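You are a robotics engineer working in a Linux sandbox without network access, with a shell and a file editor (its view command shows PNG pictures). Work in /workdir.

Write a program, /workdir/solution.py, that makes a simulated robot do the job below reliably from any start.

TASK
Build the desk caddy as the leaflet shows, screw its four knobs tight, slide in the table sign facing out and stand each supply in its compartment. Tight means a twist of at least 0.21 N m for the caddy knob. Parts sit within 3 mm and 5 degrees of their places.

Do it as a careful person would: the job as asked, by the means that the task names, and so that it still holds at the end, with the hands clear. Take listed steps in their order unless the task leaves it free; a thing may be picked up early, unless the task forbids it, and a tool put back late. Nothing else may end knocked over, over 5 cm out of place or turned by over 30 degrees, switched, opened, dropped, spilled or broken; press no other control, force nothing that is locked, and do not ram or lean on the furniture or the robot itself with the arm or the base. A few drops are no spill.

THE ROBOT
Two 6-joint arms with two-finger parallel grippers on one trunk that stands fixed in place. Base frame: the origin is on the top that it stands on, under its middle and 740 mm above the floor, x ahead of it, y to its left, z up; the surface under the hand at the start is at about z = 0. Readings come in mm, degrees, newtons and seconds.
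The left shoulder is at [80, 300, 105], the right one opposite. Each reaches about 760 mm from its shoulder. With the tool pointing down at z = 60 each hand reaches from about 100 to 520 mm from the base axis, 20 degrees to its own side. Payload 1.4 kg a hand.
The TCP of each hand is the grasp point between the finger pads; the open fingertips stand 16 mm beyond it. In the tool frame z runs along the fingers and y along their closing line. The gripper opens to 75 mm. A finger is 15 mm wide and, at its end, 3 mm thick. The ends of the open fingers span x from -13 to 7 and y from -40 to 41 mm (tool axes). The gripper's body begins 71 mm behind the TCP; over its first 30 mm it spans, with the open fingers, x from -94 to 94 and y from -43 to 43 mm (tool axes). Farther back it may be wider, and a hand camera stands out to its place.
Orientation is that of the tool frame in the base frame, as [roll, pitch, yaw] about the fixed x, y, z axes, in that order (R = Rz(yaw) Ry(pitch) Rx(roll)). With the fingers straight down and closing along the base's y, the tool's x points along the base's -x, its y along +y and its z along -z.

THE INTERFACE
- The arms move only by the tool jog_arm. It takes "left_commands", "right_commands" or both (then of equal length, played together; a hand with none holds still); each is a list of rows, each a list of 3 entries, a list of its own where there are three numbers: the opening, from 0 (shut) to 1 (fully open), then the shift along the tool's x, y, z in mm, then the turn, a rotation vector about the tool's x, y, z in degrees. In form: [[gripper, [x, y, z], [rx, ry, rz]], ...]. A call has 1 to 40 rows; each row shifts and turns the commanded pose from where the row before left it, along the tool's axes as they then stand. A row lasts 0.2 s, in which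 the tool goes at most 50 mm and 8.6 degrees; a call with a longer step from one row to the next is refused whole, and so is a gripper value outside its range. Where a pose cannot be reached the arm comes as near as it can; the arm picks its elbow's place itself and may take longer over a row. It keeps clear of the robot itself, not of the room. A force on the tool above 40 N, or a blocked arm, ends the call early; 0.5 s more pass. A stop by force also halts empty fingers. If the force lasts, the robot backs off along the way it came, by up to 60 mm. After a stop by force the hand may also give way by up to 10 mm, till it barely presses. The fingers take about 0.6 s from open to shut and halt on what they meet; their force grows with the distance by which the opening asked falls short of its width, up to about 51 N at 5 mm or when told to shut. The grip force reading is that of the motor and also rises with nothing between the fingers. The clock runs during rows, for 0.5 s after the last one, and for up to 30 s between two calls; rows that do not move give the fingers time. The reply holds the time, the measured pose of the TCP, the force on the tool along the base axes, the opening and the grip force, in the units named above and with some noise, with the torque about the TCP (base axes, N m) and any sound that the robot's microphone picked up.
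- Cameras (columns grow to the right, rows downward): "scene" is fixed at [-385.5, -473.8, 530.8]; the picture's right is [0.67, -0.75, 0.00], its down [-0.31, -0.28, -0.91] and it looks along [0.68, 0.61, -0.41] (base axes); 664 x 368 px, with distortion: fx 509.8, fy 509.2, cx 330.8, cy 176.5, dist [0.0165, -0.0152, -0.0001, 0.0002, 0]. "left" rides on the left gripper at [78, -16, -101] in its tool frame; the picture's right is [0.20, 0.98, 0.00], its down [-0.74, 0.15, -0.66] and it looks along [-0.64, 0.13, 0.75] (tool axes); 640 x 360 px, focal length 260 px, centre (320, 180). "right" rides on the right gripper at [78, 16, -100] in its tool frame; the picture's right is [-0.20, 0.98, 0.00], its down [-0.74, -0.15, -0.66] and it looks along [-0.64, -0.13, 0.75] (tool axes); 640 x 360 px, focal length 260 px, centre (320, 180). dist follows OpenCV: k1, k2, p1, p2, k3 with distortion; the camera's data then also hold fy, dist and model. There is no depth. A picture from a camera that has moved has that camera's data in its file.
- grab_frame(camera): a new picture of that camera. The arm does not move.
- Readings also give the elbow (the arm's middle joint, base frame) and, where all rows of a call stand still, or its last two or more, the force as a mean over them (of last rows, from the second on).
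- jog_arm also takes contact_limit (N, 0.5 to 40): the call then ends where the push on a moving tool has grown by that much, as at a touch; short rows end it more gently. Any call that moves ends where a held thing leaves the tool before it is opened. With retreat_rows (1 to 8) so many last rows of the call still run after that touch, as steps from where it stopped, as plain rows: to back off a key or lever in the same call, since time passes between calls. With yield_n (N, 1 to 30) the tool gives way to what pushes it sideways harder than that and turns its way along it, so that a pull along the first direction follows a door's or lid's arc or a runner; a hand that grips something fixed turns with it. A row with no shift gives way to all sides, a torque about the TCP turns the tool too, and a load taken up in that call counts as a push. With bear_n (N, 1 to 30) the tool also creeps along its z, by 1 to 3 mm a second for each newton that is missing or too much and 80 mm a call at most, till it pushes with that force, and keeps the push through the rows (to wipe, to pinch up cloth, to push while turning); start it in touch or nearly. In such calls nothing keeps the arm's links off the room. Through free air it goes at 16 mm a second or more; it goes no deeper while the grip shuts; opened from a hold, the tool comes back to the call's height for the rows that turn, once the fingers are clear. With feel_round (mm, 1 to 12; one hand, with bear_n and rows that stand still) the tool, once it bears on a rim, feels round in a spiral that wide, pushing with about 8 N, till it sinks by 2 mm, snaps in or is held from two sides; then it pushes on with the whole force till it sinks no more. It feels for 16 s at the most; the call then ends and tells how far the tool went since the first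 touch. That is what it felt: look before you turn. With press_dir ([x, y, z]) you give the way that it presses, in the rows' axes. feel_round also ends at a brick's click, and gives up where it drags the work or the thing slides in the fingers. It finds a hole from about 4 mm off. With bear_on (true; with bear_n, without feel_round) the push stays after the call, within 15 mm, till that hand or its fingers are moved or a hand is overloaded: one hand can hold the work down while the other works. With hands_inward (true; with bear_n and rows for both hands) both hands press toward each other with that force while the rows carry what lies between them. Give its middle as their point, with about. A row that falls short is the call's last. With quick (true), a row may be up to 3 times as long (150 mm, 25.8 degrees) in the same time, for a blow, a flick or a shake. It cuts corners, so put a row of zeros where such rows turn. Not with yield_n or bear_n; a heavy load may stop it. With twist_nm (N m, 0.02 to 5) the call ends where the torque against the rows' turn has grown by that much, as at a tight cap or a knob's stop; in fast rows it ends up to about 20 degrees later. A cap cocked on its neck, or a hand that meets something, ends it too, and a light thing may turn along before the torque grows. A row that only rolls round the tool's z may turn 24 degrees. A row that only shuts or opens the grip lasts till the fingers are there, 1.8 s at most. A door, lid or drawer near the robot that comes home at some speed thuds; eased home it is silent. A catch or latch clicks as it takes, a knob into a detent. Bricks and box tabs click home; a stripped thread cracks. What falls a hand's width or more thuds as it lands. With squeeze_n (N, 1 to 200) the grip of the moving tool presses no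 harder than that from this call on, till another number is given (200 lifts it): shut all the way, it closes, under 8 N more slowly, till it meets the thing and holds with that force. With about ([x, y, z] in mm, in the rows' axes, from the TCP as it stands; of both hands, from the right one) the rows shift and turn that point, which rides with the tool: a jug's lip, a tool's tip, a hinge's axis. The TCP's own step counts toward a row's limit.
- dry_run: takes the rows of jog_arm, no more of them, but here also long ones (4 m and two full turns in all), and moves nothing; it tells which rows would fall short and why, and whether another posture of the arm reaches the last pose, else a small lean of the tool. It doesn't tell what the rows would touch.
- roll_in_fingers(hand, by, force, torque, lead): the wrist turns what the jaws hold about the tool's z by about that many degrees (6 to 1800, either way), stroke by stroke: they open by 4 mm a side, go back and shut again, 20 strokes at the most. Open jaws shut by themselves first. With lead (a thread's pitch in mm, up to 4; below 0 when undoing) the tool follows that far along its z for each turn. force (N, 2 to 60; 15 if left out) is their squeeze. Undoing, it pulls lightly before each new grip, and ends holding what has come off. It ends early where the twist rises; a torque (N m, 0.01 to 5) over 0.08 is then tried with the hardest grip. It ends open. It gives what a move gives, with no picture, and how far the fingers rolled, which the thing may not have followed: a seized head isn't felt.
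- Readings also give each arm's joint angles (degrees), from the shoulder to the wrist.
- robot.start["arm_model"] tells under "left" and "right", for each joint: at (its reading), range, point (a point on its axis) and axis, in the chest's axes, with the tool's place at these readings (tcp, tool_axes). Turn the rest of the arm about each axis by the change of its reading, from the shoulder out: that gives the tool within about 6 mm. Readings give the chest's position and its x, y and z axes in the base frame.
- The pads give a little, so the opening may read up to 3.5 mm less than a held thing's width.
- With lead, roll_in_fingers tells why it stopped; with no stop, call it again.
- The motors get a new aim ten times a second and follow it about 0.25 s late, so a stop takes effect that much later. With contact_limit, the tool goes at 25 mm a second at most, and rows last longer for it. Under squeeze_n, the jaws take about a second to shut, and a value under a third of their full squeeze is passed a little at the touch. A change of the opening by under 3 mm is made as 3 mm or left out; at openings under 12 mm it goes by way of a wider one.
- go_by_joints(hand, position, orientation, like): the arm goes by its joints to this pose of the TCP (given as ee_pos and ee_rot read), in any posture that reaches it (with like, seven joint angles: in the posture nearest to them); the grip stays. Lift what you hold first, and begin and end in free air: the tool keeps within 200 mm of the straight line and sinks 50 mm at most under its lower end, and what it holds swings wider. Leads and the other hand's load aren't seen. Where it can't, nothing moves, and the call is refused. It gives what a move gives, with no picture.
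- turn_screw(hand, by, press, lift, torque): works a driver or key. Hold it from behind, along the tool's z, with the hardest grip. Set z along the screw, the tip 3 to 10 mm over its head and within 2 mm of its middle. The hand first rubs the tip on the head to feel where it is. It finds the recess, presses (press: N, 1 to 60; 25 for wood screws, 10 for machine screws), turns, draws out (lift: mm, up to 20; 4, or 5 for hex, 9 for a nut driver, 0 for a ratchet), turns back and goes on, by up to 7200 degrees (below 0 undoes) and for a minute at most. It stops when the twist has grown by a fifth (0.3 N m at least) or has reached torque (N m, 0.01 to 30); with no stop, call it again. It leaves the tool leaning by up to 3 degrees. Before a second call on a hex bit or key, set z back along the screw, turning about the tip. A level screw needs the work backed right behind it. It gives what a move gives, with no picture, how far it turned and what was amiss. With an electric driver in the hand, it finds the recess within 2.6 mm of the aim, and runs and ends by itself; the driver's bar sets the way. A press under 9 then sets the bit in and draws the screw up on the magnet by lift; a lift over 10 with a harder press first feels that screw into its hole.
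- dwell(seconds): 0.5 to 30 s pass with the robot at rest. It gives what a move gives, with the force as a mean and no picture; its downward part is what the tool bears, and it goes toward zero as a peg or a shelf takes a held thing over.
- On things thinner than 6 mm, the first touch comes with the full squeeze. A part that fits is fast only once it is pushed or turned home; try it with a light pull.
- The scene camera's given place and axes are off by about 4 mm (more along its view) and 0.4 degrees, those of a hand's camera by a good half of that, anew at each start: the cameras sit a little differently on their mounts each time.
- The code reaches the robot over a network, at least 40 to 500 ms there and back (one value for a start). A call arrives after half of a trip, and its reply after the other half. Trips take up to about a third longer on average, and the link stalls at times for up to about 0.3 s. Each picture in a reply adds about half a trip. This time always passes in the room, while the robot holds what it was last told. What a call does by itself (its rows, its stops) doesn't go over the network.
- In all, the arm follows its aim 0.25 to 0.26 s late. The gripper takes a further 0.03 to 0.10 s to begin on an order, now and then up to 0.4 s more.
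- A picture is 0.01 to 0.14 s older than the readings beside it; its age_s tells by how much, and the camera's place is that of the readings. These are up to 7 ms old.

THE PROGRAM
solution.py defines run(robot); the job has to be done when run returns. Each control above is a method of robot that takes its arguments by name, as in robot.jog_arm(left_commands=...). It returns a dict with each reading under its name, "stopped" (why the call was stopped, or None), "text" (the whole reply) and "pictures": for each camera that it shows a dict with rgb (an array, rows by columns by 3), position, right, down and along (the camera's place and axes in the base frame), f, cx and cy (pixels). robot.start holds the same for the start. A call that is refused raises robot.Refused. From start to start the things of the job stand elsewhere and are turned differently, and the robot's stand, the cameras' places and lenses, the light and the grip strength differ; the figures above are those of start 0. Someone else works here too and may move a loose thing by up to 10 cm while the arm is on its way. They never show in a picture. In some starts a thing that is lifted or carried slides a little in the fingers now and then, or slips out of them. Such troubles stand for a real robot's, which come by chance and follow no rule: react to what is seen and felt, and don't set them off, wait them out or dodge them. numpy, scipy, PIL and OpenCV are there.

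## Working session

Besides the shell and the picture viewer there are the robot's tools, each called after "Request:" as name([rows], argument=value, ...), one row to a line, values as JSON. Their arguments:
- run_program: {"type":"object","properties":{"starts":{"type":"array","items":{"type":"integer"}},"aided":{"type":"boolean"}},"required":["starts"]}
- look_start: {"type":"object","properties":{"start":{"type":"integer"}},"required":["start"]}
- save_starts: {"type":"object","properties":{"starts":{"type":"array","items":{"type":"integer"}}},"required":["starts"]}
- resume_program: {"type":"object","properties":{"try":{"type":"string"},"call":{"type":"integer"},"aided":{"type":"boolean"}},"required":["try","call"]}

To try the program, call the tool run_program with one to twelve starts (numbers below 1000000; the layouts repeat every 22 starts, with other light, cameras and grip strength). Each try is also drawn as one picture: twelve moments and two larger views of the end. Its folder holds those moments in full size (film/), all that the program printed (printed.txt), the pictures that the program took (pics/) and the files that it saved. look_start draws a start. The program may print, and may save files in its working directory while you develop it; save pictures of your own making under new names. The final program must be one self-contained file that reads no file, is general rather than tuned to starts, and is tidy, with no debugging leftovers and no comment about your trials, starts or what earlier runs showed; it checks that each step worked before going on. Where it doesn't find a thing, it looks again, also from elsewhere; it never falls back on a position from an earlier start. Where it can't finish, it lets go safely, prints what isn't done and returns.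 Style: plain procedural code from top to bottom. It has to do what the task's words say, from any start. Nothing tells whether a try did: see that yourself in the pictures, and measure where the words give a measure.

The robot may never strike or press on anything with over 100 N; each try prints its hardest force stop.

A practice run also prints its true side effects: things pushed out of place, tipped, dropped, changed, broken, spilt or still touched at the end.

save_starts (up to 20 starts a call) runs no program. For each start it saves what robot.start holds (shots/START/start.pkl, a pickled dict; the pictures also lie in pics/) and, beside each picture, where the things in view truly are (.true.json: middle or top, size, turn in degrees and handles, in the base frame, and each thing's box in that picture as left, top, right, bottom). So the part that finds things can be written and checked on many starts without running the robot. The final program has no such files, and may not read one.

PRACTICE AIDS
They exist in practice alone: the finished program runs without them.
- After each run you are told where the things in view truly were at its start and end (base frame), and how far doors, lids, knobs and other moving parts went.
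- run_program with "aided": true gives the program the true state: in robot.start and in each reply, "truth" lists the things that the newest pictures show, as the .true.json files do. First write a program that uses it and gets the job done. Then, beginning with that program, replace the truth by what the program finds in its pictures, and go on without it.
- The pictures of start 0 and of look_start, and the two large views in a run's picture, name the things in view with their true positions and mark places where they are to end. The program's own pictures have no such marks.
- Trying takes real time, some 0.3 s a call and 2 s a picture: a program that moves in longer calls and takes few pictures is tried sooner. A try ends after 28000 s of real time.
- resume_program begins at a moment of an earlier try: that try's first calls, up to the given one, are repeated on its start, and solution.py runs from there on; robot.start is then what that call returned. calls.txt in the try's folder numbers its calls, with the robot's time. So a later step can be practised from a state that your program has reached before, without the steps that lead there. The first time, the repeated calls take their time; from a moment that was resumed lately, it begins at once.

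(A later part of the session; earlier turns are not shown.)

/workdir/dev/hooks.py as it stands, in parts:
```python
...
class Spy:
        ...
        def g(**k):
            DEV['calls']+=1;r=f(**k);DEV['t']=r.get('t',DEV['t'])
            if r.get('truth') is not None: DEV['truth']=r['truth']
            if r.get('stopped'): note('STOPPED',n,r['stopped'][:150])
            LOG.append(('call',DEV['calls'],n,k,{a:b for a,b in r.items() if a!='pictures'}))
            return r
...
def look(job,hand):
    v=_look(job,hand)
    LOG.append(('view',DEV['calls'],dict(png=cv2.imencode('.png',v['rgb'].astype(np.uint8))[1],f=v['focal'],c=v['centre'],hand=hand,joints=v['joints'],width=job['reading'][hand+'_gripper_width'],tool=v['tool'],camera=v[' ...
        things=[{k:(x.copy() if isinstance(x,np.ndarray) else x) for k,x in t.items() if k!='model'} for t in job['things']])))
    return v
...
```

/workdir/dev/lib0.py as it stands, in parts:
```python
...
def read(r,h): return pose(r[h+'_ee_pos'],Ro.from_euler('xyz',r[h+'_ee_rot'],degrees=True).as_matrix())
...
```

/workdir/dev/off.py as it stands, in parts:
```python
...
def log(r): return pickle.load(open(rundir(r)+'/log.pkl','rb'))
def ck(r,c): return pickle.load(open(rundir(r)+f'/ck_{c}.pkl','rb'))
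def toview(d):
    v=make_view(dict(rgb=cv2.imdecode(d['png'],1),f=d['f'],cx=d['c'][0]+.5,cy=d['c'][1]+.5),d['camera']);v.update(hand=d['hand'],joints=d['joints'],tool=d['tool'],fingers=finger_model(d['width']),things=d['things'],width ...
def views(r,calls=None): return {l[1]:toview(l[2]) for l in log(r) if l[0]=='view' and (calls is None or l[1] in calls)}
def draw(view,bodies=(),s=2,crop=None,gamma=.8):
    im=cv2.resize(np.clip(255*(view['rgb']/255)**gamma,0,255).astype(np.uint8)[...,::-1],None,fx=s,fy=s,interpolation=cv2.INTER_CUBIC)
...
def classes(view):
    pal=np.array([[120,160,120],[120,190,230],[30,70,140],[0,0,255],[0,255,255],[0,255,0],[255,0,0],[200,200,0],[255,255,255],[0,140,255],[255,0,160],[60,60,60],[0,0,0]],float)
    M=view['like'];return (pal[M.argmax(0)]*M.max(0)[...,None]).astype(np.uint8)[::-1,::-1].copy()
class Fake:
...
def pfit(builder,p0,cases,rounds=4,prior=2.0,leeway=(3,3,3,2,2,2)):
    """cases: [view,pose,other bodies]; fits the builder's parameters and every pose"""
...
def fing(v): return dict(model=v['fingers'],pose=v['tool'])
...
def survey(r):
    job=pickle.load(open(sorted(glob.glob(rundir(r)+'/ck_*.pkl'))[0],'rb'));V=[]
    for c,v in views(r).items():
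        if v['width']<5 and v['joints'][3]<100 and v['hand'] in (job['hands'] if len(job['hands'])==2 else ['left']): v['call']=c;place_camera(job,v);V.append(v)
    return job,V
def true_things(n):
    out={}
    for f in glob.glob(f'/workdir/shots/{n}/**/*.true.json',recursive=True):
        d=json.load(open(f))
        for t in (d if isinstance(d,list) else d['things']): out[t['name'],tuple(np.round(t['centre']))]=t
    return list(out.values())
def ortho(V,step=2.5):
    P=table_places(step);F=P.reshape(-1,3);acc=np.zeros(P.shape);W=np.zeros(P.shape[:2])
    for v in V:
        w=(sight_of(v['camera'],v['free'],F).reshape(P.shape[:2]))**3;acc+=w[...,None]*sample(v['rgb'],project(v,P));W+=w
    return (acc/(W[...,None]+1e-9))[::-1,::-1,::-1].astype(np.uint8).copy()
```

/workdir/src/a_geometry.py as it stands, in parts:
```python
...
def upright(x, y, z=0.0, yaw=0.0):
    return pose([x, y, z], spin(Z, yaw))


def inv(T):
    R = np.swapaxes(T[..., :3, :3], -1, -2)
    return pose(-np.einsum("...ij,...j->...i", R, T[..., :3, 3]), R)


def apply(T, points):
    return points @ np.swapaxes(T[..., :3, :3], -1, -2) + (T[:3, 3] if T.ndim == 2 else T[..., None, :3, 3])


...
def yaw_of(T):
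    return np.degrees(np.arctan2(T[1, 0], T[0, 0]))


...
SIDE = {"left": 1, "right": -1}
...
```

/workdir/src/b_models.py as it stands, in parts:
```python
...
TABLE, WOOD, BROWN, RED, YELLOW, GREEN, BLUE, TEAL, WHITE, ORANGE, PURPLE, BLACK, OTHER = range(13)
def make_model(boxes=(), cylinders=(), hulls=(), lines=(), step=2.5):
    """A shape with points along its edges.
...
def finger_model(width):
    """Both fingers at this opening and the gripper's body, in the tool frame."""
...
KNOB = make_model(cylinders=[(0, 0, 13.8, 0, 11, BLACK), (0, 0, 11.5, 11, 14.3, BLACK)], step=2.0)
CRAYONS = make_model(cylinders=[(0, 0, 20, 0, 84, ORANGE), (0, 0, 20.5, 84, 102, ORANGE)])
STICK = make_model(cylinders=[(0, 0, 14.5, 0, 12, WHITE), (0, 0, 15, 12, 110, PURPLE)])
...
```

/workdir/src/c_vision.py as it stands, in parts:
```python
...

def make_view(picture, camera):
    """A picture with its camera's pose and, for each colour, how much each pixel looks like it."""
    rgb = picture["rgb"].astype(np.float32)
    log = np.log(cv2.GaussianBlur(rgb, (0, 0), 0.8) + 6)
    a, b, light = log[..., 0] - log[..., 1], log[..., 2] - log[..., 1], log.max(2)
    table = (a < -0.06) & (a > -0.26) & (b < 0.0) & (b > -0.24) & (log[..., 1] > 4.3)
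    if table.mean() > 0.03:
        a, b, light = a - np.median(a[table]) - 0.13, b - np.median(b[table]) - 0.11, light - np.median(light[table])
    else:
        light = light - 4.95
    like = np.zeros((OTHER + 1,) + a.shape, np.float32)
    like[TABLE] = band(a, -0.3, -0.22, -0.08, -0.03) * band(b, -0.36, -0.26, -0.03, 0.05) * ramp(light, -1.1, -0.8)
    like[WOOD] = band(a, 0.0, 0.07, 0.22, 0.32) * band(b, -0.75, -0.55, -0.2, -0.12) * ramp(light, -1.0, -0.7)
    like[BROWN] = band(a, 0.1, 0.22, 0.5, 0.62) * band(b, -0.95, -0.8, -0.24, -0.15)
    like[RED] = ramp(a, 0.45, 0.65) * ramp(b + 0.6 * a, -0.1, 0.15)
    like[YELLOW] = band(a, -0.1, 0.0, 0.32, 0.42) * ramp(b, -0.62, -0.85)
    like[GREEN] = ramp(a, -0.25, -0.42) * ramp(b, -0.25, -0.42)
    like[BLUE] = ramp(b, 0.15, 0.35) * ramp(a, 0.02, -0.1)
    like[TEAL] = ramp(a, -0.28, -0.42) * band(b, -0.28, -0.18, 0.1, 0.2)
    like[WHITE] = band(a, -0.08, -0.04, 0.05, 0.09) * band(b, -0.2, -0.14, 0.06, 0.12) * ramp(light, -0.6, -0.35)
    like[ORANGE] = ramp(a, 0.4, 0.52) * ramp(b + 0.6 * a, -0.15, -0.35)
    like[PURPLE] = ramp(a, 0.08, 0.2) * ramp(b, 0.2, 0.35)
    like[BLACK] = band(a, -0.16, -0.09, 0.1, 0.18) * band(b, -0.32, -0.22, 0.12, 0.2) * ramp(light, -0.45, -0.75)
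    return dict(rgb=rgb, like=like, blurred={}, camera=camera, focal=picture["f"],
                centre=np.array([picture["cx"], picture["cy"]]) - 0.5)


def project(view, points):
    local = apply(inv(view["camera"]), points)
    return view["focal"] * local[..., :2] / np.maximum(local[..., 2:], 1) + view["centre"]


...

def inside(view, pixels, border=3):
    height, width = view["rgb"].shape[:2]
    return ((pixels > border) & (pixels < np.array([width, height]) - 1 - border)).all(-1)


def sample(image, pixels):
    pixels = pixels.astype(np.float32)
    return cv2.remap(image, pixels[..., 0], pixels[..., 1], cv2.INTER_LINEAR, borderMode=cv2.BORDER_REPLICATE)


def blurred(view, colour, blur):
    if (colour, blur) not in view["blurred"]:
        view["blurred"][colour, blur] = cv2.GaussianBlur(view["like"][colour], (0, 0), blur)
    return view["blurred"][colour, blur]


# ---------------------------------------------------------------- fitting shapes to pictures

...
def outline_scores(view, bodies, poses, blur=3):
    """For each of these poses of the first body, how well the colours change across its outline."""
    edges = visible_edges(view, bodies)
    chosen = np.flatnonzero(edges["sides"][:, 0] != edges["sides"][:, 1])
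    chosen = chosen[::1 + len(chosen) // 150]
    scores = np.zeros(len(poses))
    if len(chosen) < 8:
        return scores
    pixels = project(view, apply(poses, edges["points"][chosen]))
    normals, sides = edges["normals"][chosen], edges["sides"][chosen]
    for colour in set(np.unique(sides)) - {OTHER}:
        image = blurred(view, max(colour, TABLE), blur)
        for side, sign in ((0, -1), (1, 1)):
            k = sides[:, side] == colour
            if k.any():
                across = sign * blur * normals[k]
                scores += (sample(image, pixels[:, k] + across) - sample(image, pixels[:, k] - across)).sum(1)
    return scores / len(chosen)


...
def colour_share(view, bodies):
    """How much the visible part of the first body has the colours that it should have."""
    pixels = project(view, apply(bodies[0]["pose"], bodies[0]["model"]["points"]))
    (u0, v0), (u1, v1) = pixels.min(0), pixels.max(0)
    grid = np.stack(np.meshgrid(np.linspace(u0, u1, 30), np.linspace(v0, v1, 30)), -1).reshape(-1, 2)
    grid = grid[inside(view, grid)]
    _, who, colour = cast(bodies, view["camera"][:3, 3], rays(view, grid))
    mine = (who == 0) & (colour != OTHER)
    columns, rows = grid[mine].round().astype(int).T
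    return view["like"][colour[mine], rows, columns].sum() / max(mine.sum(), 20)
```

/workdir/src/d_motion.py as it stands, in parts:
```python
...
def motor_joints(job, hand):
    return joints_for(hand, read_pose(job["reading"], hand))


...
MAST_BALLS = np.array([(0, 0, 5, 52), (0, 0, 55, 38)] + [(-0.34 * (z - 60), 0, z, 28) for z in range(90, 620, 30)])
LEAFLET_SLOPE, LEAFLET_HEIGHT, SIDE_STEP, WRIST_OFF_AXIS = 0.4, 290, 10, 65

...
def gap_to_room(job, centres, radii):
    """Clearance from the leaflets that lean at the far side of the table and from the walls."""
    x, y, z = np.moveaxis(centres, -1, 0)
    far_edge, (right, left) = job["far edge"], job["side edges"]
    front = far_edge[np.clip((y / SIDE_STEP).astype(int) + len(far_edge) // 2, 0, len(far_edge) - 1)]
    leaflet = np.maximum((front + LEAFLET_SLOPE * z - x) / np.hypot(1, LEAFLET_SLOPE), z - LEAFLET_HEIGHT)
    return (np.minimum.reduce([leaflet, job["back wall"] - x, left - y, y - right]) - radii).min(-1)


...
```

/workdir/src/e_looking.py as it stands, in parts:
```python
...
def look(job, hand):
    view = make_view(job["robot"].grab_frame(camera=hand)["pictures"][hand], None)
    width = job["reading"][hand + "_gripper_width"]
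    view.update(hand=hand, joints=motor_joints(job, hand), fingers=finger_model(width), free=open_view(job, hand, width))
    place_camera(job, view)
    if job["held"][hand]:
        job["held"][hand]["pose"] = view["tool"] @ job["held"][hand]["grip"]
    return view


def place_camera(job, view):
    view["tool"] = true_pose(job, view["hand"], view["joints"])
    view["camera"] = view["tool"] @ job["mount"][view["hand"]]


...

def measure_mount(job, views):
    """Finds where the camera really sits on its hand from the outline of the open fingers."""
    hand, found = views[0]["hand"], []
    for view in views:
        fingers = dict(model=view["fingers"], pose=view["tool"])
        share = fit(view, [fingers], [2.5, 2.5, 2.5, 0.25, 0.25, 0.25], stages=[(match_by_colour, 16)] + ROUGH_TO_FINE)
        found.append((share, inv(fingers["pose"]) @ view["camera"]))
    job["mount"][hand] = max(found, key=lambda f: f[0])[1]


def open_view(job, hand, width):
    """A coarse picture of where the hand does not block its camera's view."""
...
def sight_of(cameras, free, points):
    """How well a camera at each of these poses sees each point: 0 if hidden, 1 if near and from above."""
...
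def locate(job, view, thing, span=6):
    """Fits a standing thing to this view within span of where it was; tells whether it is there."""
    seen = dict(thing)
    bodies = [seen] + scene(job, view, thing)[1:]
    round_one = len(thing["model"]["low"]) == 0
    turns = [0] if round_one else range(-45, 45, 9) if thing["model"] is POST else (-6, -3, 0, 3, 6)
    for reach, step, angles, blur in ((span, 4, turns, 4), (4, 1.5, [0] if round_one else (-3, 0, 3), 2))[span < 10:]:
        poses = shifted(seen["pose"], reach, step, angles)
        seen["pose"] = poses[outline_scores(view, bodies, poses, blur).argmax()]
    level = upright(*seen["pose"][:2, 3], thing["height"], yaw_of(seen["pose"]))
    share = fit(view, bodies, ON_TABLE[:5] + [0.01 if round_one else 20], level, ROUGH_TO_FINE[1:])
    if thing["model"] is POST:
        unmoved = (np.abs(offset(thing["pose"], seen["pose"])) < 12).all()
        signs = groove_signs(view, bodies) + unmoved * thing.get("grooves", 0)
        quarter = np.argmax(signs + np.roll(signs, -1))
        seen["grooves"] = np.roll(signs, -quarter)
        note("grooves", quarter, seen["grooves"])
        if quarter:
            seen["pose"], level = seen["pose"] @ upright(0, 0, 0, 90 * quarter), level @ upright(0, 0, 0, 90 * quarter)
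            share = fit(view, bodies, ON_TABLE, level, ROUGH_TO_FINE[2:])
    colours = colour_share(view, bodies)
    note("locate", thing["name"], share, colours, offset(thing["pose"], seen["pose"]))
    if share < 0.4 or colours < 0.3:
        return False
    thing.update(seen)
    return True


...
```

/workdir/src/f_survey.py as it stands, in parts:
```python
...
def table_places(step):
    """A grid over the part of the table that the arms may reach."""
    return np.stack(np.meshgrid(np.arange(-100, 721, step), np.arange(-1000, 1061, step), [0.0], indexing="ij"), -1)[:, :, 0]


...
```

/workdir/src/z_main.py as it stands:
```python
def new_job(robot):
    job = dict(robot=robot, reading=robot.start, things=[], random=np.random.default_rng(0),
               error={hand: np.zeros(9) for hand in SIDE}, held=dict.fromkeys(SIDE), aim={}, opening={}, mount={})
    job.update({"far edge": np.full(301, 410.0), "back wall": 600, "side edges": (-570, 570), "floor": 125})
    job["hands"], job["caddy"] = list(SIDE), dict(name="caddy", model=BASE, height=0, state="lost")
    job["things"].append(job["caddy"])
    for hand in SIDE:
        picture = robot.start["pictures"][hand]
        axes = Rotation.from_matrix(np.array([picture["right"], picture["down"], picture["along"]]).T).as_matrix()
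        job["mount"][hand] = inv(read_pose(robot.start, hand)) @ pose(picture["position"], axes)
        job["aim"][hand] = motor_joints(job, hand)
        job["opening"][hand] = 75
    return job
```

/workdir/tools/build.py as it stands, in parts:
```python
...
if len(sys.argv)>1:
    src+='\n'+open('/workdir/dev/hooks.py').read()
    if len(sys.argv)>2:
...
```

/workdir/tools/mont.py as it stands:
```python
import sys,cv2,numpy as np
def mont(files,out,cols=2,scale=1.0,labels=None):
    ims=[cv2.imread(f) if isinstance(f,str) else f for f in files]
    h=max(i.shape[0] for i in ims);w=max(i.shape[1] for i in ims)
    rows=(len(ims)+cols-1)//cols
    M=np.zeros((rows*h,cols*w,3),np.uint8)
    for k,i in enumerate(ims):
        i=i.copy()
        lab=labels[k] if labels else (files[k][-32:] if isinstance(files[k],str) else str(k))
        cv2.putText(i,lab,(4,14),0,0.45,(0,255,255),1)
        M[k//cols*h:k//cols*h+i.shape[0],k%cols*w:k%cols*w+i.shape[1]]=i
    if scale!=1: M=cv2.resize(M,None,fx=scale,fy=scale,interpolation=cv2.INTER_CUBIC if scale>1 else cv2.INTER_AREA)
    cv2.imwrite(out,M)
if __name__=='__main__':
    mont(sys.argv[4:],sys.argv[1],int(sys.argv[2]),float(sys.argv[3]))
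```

View /workdir/v/a.png

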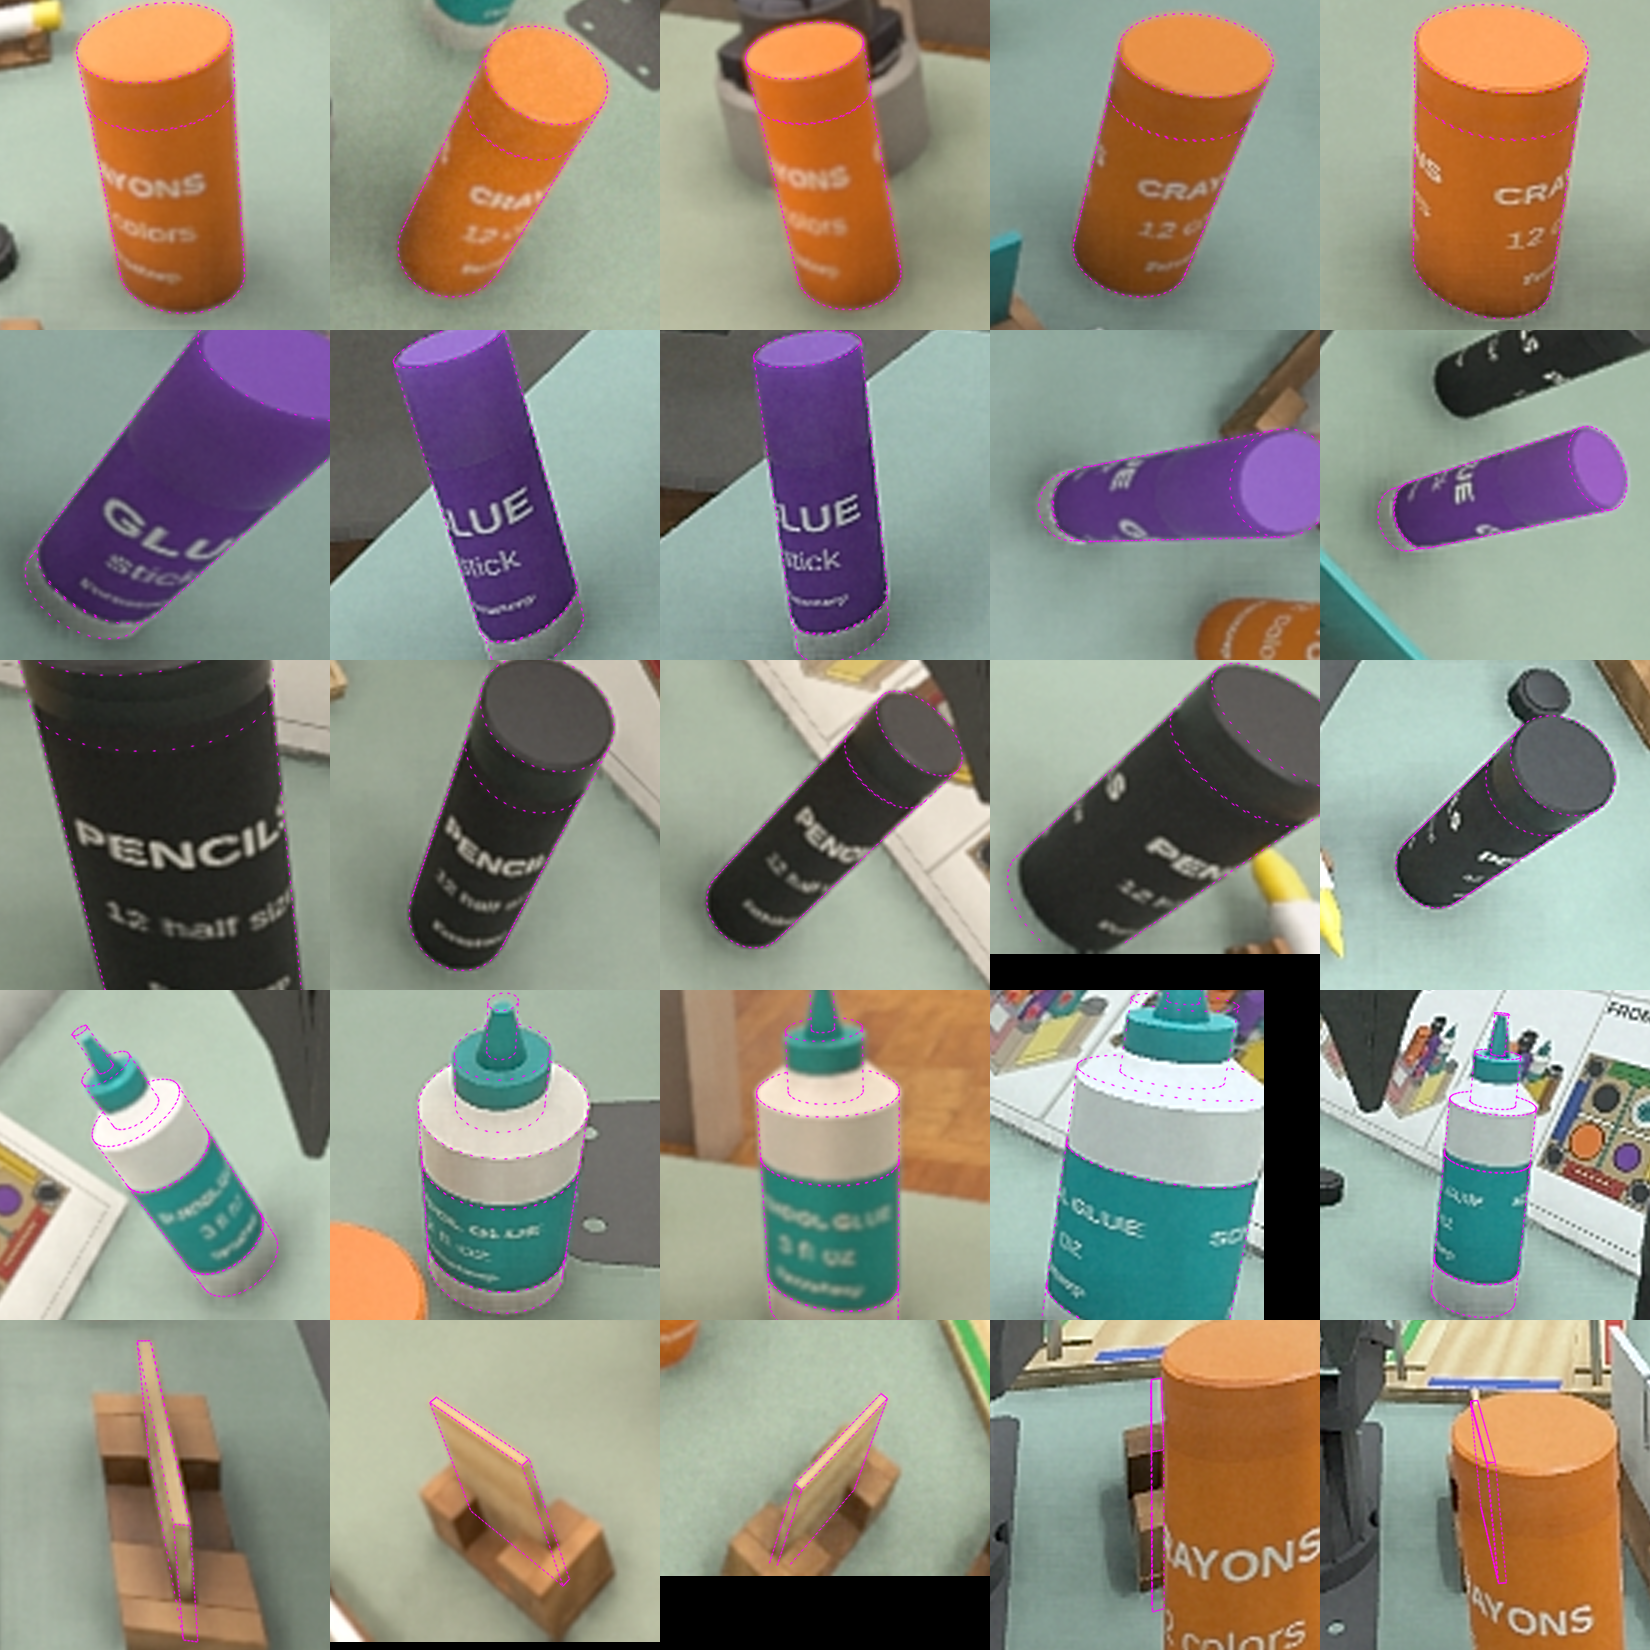

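```bash
cd /workdir && cat > dev/t5.py <<'E'
exec(open('/workdir/dev/off.py').read())
_n=note
def note(*a): pass
S={n:survey(f'025_start{n}') for n in (1,3,8,17)}
B=dict(crayon=(lambda a,b,c:make_model(cylinders=[(0,0,a,0,c,ORANGE),(0,0,b,c,102,ORANGE)]),[20,20.5,86]),
 stick=(lambda a,b,c:make_model(cylinders=[(0,0,a,0,c,WHITE),(0,0,b,c,110,PURPLE)]),[14.5,15,12]),
 pencil=(lambda a,b,c:make_model(cylinders=[(0,0,a,0,c,BLACK),(0,0,b,c,112,BLACK)]),[17,17.5,96]),
 bottle=(lambda r,a,b,c,d,e,f,g:make_model(cylinders=[(0,0,r,0,a,WHITE),(0,0,r,a,b,TEAL),(0,0,r,b,c,WHITE),(0,0,g,c,d,WHITE),(0,0,f,d,e,TEAL),(0,0,3,e,130,TEAL)]),[19,15,65,89,102,110,10,9]))
for name,(f,p) in B.items():
    C=[]
    for n,(job,V) in S.items():
        for t in true_things(n):
            if name in t['name'] and t['tilt']<5:
                T=upright(*t['centre'][:2],0,t['yaw'])
                for v in V:
                    s=sight_of(v['camera'],v['free'],apply(T,np.array([[0,0,0],[0,0,t['size'][2]]])))
                    b=dict(model=f(*p),pose=T,height=0,name=name);job['things']=[]
                    if s.min()>.6 and locate(job,v,b,20) and colour_share(v,[b])>.7: C.append([v,b['pose'],[fing(v)]])
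    print(name,len(C));pfit(f,p,C[:14],3,leeway=(5,5,5,1,1,.01))
E
python3 dev/t5.py
```

```text
crayon 5
[20.15 20.5  84.99] sd [0.06 0.09 0.3 ] rms 0.26
[20.18 20.5  84.52] sd [0.06 0.09 0.26] rms 0.23
[20.18 20.51 84.32] sd [0.06 0.09 0.26] rms 0.23
stick 5
[14.49 15.02 12.41] sd [0.13 0.08 0.3 ] rms 0.33
[14.59 15.11 12.51] sd [0.13 0.07 0.29] rms 0.3
[14.69 15.17 12.49] sd [0.13 0.07 0.28] rms 0.31
pencil 7
[17.22 17.44 94.87] sd [0.05 0.08 0.32] rms 0.29
[17.27 17.45 94.15] sd [0.03 0.03 0.32] rms 0.24
[17.29 17.46 93.37] sd [0.03 0.03 0.31] rms 0.24
bottle 1
[ 18.98  15.68  67.22  90.13 100.99 110.11  10.41   9.02] sd [0.18 0.36 0.49 0.55 0.93 0.65 0.14 0.21] rms 0.44
[ 19.06  15.75  67.53  90.38 100.58 110.31  10.48   9.07] sd [0.17 0.35 0.34 0.33 0.42 0.34 0.13 0.23] rms 0.26
[ 19.1   15.74  67.55  90.42 100.59 110.38  10.5    9.05] sd [0.16 0.35 0.33 0.3  0.37 0.31 0.13 0.23] rms 0.23
```

```bash
cd /workdir && python3 - <<'E'
s=open('src/b_models.py').read()
a=s.index("CRAYONS = ")
s=s[:a]+'''CRAYONS = make_model(cylinders=[(0, 0, 20.2, 0, 84, ORANGE), (0, 0, 20.5, 84, 102, ORANGE)])
STICK = make_model(cylinders=[(0, 0, 14.6, 0, 12.5, WHITE), (0, 0, 15, 12.5, 110, PURPLE)])
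PENCILS = make_model(cylinders=[(0, 0, 17.2, 0, 94, BLACK), (0, 0, 17.5, 94, 112, BLACK)])
BOTTLE = make_model(cylinders=[(0, 0, 19, 0, 15.7, WHITE), (0, 0, 19, 15.7, 67.5, TEAL), (0, 0, 19, 67.5, 90.4, WHITE),
                               (0, 0, 9, 90.4, 100.6, WHITE), (0, 0, 10.5, 100.6, 110.4, TEAL), (0, 0, 3, 110.4, 130, TEAL)])


'''
open('src/b_models.py','w').write(s)
s=open('src/d_motion.py').read()
s=s.replace('''    far_edge, (right, left) = job["far edge"], job["side edges"]
    front = far_edge[np.clip((y / SIDE_STEP).astype(int) + len(far_edge) // 2, 0, len(far_edge) - 1)]
''','''    front, (right, left) = np.interp(y, *job["far edge"]), job["side edges"]
''').replace("LEAFLET_SLOPE, LEAFLET_HEIGHT, SIDE_STEP, WRIST_OFF_AXIS = 0.4, 290, 10, 65","LEAFLET_SLOPE, LEAFLET_HEIGHT, WRIST_OFF_AXIS = 0.4, 290, 65")
open('src/d_motion.py','w').write(s)
s=open('src/z_main.py').read()
s=s.replace('np.full(301, 410.0)','([0], [NEAREST_LEAFLET])')
open('src/z_main.py','w').write(s)
E
cat > dev/t6.py <<'E'
exec(open('/workdir/dev/off.py').read())
NEAREST_LEAFLET=400
def likeness(views, points, colours):
    """Per view: how well it sees each point, and how much the point looks like its colour and like the table."""
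    found = np.zeros((3, len(views), len(points)), np.float32)
    for n, view in enumerate(views):
        found[0, n] = sight_of(view["camera"], view["free"], points)
        seen = np.flatnonzero(found[0, n] > 0.04)
        columns, rows = np.clip(project(view, points[seen]).round(), 0, np.array(view["rgb"].shape[1::-1]) - 1).astype(int).T
        found[1:, n, seen] = view["like"][[np.broadcast_to(colours, len(points))[seen], 0 * seen + TABLE], rows, columns]
    return found
def see_through(views, points):
    return likeness(views, points.reshape(-1, 3), TABLE)[2].max(0).reshape(points.shape[:-1])
def map_room(job, views):
    places = table_places(10)
    x, y = places[:, 0, X], places[0, :, Y]
    job["free"] = ndimage.binary_opening(see_through(views, places) > 0.5, np.ones((2, 2)))
    blocked = ndimage.binary_opening(~job["free"], np.ones((5, 9)))
    far = np.where(blocked & (x > NEAREST_LEAFLET)[:, None], x[:, None], x[-1]).min(0) - 5
    job["far edge"], job["back wall"] = (y, ndimage.minimum_filter1d(far, 3)), np.percentile(far, 92)
    open_lanes = y[job["free"][x < NEAREST_LEAFLET].mean(0) > 0.25]
    job["side edges"] = (open_lanes.min(), open_lanes.max())
from scipy import ndimage
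ims=[]
for n in (1,3,8,9,17,18):
    job,V=survey(f'025_start{n}');map_room(job,V);im=ortho(V,3.3333333)
    fr=cv2.resize(job['free'][::-1,::-1].astype(np.uint8),im.shape[1::-1],interpolation=0);im=(im*(0.55+.45*fr[...,None])).astype(np.uint8)
    px=lambda x,y:(int((1060-y)*.3),int((720-x)*.3))
    cv2.polylines(im,[np.array([px(x,y) for y,x in zip(*job['far edge'])])],False,(0,0,255))
    for y in job['side edges']: cv2.line(im,px(-100,y),px(720,y),(255,0,0))
    cv2.line(im,px(job['back wall'],-1000),px(job['back wall'],1060),(255,0,255));ims.append(im)
cv2.imwrite('/workdir/v/a.png',np.vstack([np.hstack(ims[i:i+2]) for i in (0,2,4)]))
E
python3 dev/t6.py
```

```text
(no output)
```

View /workdir/v/a.png

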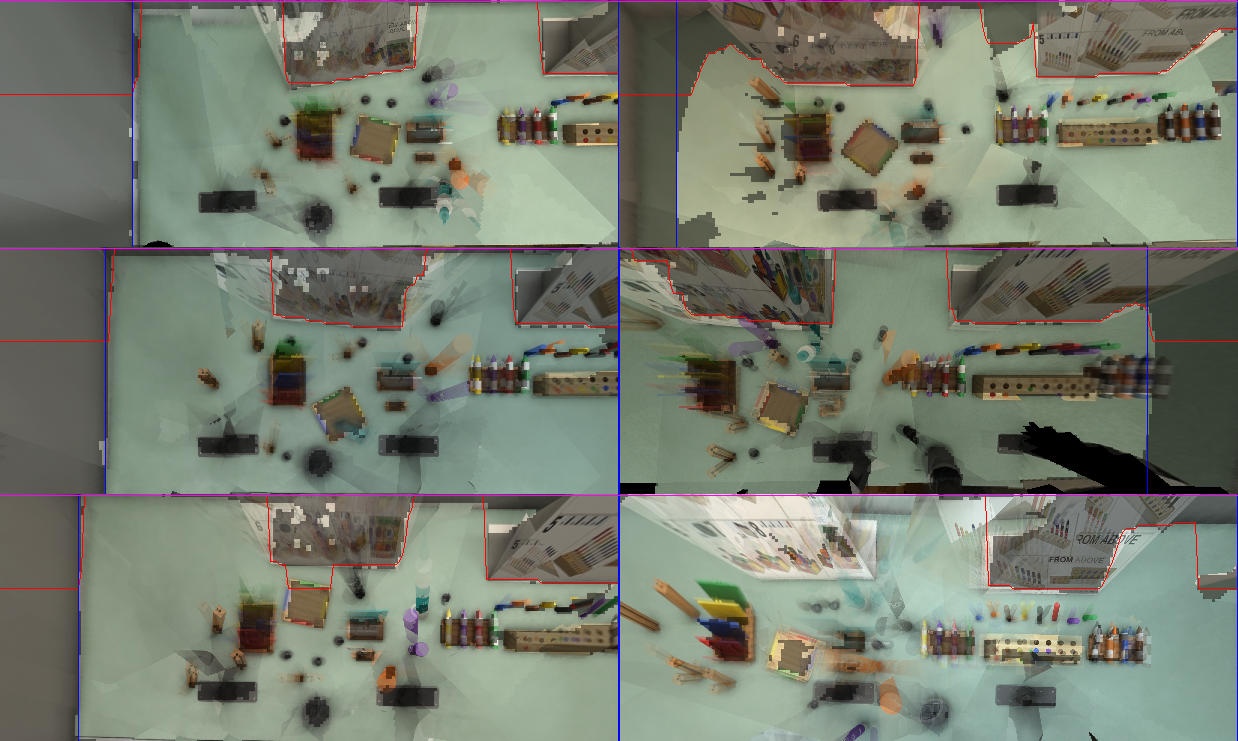

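```bash
cd /workdir && cat > dev/t7.py <<'E'
exec(open('/workdir/dev/off.py').read())
for n in (1,3,8,9,17,18):
    job,V=survey(f'025_start{n}');P=table_places(20).reshape(-1,3);P=P[(P[:,0]<400)&(P[:,0]>-80)&(np.abs(P[:,1])<560)]
    for h in SIDE:
        R=[]
        for v in V:
            if v['hand']!=h: continue
            k=sight_of(v['camera'],v['free'],P)>.1
            if k.sum()<30: continue
            lg=np.log(v['rgb']+6);a,b=lg[...,0]-lg[...,1],lg[...,2]-lg[...,1]
            c,r=project(v,P[k]).round().astype(int).clip(0,[639,359]).T;g=v['like'][TABLE][r,c]>.5
            t=(a<-.06)&(a>-.26)&(b<0)&(b>-.24)&(lg[...,1]>4.3)
            R.append([np.median(a[r,c][g]),np.median(b[r,c][g]),np.median(lg[r,c,1][g]),np.median(a[t]),np.median(b[t]),np.median(lg[...,1][t]),g.mean()])
        if R: R=np.array(R);print(n,h,'median',np.median(R,0),'min',R.min(0),'max',R.max(0))
E
python3 dev/t7.py
```

```text
1 left median [-0.14 -0.12  5.06 -0.14 -0.13  5.07  0.6 ] min [-0.17 -0.13  4.96 -0.16 -0.13  4.94  0.47] max [-0.14 -0.11  5.15 -0.14 -0.11  5.15  0.99]
1 right median [-0.1  -0.14  5.12 -0.1  -0.14  5.13  0.56] min [-0.11 -0.15  5.02 -0.11 -0.15  5.04  0.49] max [-0.09 -0.13  5.25 -0.1  -0.13  5.34  0.75]
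3 left median [  nan   nan   nan -0.1  -0.17  4.97  0.  ] min [  nan   nan   nan -0.17 -0.22  4.77  0.  ] max [  nan   nan   nan -0.06 -0.15  5.09  0.01]
3 right median [-0.11 -0.16  5.15 -0.11 -0.16  5.15  0.5 ] min [-0.11 -0.16  5.07 -0.11 -0.16  5.07  0.4 ] max [-0.1  -0.15  5.33 -0.1  -0.15  5.32  0.85]
8 left median [-0.12 -0.11  5.06 -0.12 -0.11  5.05  0.64] min [-0.14 -0.13  4.93 -0.14 -0.13  4.93  0.54] max [-0.12 -0.1   5.15 -0.12 -0.1   5.17  1.  ]
8 right median [-0.18 -0.08  4.98 -0.18 -0.08  4.98  0.6 ] min [-0.19 -0.09  4.85 -0.19 -0.09  4.84  0.5 ] max [-0.18 -0.07  5.08 -0.18 -0.07  5.11  0.77]
9 left median [-0.12 -0.16  4.91 -0.12 -0.16  4.92  0.61] min [-0.13 -0.17  4.84 -0.13 -0.17  4.81  0.51] max [-0.11 -0.15  5.04 -0.11 -0.16  5.04  0.68]
17 left median [-0.08 -0.13  5.14 -0.08 -0.13  5.14  0.56] min [-0.08 -0.14  4.96 -0.09 -0.14  4.96  0.43] max [-0.07 -0.12  5.24 -0.07 -0.13  5.19  0.94]
17 right median [-0.09 -0.13  5.06 -0.09 -0.13  5.08  0.58] min [-0.1  -0.14  4.96 -0.09 -0.14  4.98  0.44] max [-0.09 -0.13  5.23 -0.09 -0.13  5.21  0.83]
18 left median [-0.1  -0.12  5.24 -0.11 -0.12  5.22  0.6 ] min [-0.11 -0.12  5.14 -0.11 -0.12  5.12  0.52] max [-0.1  -0.11  5.27 -0.1  -0.11  5.25  0.79]
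18 right median [-0.18 -0.06  5.24 -0.18 -0.05  5.23  0.57] min [-0.19 -0.07  5.14 -0.19 -0.06  5.13  0.4 ] max [-0.17 -0.05  5.36 -0.07 -0.02  5.37  0.78]
numpy/_core/fromnumeric.py:3860: RuntimeWarning: Mean of empty slice.
  return _methods._mean(a, axis=axis, dtype=dtype,
numpy/_core/_methods.py:144: RuntimeWarning: invalid value encountered in divide
  ret = ret.dtype.type(ret / rcount)
```

```bash
cd /workdir && python3 - <<'E'
s=open('src/c_vision.py').read()
a=s.index("def make_view");b=s.index("    like = np.zeros")
s=s[:a]+'''USUAL_TINT = np.array([-0.13, -0.11, 5.05])


def log_colours(rgb):
    """Red and blue against green, and the brightness, on a logarithmic scale."""
    log = np.log(cv2.GaussianBlur(rgb.astype(np.float32), (0, 0), 0.8) + 6)
    return np.stack([log[..., 0] - log[..., 1], log[..., 2] - log[..., 1], log.max(2)])


def colour_maps(rgb, tint):
    """For each colour, how much each pixel looks like it; tint is how the table looks to this camera."""
    a, b, light = log_colours(rgb) - np.float32(tint - USUAL_TINT * [1, 1, 0])[:, None, None]
    table = (np.hypot(a - USUAL_TINT[0], b - USUAL_TINT[1]) < 0.05) & (light > -0.7)
    if table.mean() > 0.03:
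        light = light - np.median(light[table])
'''+s[b:]
s=s.replace("like = np.zeros((OTHER + 1,) + a.shape, np.float32)","like = np.zeros((OTHER + 1,) + a.shape, np.float16)")
s=s.replace('''    return dict(rgb=rgb, like=like, blurred={}, camera=camera, focal=picture["f"],
                centre=np.array([picture["cx"], picture["cy"]]) - 0.5)
''','''    return like
''')
s=s.replace('''    pixels = pixels.astype(np.float32)
    return cv2.remap(image, ''','''    image, pixels = np.asarray(image, np.float32), pixels.astype(np.float32)
    return cv2.remap(image, ''')
a=s.index("def blurred");b=s.index("# ---------------------------------------------------------------- fitting")
s=s[:a]+s[b:]
s=s.replace("image = blurred(view, max(colour, TABLE), blur)",'image = cv2.GaussianBlur(view["like"][max(colour, TABLE)].astype(np.float32), (0, 0), blur)')
s=s.replace('return view["like"][colour[mine], rows, columns].sum() /','return view["like"][colour[mine], rows, columns].sum(dtype=float) /')
s=s.replace('''def inside(view, pixels, border=3):
    height, width = view["rgb"].shape[:2]
    return ((pixels > border) & (pixels < np.array([width, height]) - 1 - border)).all(-1)
''','''def inside(view, pixels):
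    return ((pixels > 3) & (pixels < np.array(view["rgb"].shape[1::-1]) - 4)).all(-1)


def nearest_pixels(view, points):
    """Rows and columns at which these points appear."""
    return tuple(np.clip(project(view, points).round()[..., ::-1], 0, np.array(view["rgb"].shape[:2]) - 1).astype(int).T)
''')
open('src/c_vision.py','w').write(s)

s=open('src/e_looking.py').read()
a=s.index('    view = make_view(');b=s.index("    place_camera(job, view)")
s=s[:a]+'''    picture, width = job["robot"].grab_frame(camera=hand)["pictures"][hand], job["reading"][hand + "_gripper_width"]
    view = dict(rgb=picture["rgb"], like=colour_maps(picture["rgb"], job["tint"][hand]), focal=picture["f"],
                centre=np.array([picture["cx"], picture["cy"]]) - 0.5, hand=hand, joints=motor_joints(job, hand),
                fingers=finger_model(width), free=open_view(job, hand, width))
'''+s[b:]
s=s.replace('''def measure_mount(''','''def measure_tint(job, views):
    """Learns how the table looks to a camera: it fills most of the ground near the robot."""
    places = table_places(20).reshape(-1, 3)
    places = places[(places[:, X] < NEAREST_LEAFLET) & (np.abs(places[:, Y]) < NEAREST_WALL)]
    found = np.hstack([log_colours(v["rgb"])[:, *nearest_pixels(v, places[sight_of(v["camera"], v["free"], places) > 0.1])]
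                       for v in views])
    tint = job["tint"][views[0]["hand"]] = np.median(found[:, found[2] > np.median(found[2]) - 0.4], 1)
    for view in views:
        view["like"] = colour_maps(view["rgb"], tint)


def measure_mount(''')
s=s.replace('level = upright(*seen["pose"][:2, 3], thing["height"], yaw_of(seen["pose"]))','level = seen["pose"]')
open('src/e_looking.py','w').write(s)
s=open('src/z_main.py').read()
s=s.replace('"side edges": (-570, 570)','"side edges": (-NEAREST_WALL, NEAREST_WALL)').replace("aim={}, opening={}, mount={})","aim={}, opening={}, mount={},\n               tint=dict.fromkeys(SIDE, USUAL_TINT))")
open('src/z_main.py','w').write(s)
s=open('src/d_motion.py').read()
s=s.replace("WRIST_OFF_AXIS = 0.4, 290, 65","WRIST_OFF_AXIS = 0.4, 290, 65\nNEAREST_LEAFLET, NEAREST_WALL = 400, 570")
open('src/d_motion.py','w').write(s)
s=open('dev/off.py').read()
a=s.index("def toview");b=s.index("def views(")
s=s[:a]+'''def toview(d):
    rgb=cv2.imdecode(d['png'],1);v=dict(rgb=rgb,like=colour_maps(rgb,d.get('tint',USUAL_TINT)),focal=d['f'],centre=d['c'],camera=d['camera'],hand=d['hand'],joints=d['joints'],tool=d['tool'],fingers=finger_model(d['width']),things=d['things'],width=d['width'])
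    v['free']=d['free'] if 'free' in d else open_view(dict(mount={d['hand']:inv(d['tool'])@d['camera']},held={d['hand']:None}),d['hand'],d['width']);return v
'''+s[b:]
s=s.replace("    return job,V\n","    job['tint']={}\n    for h in {v['hand'] for v in V}: measure_tint(job,[v for v in V if v['hand']==h])\n    return job,V\n")
s=s.replace("M=view['like'];","M=view['like'].astype(float);")
open('dev/off.py','w').write(s)
s=open('dev/hooks.py').read()
s=s.replace("hand=hand,joints=v['joints'],","hand=hand,tint=job['tint'][hand],free=v['free'],joints=v['joints'],")
open('dev/hooks.py','w').write(s)
s=open('dev/t6.py').read()
s=s.replace('''ndimage.binary_opening(~job["free"], np.ones((5, 9)))''','''ndimage.binary_opening(~ndimage.binary_opening(job["free"], np.ones((3, 3))) & (x > NEAREST_LEAFLET)[:, None], np.ones((7, 9)))''').replace("blocked & (x > NEAREST_LEAFLET)[:, None], x","blocked, x")
open('dev/t6.py','w').write(s)
E
python3 dev/t6.py
```

```text
(no output)
```

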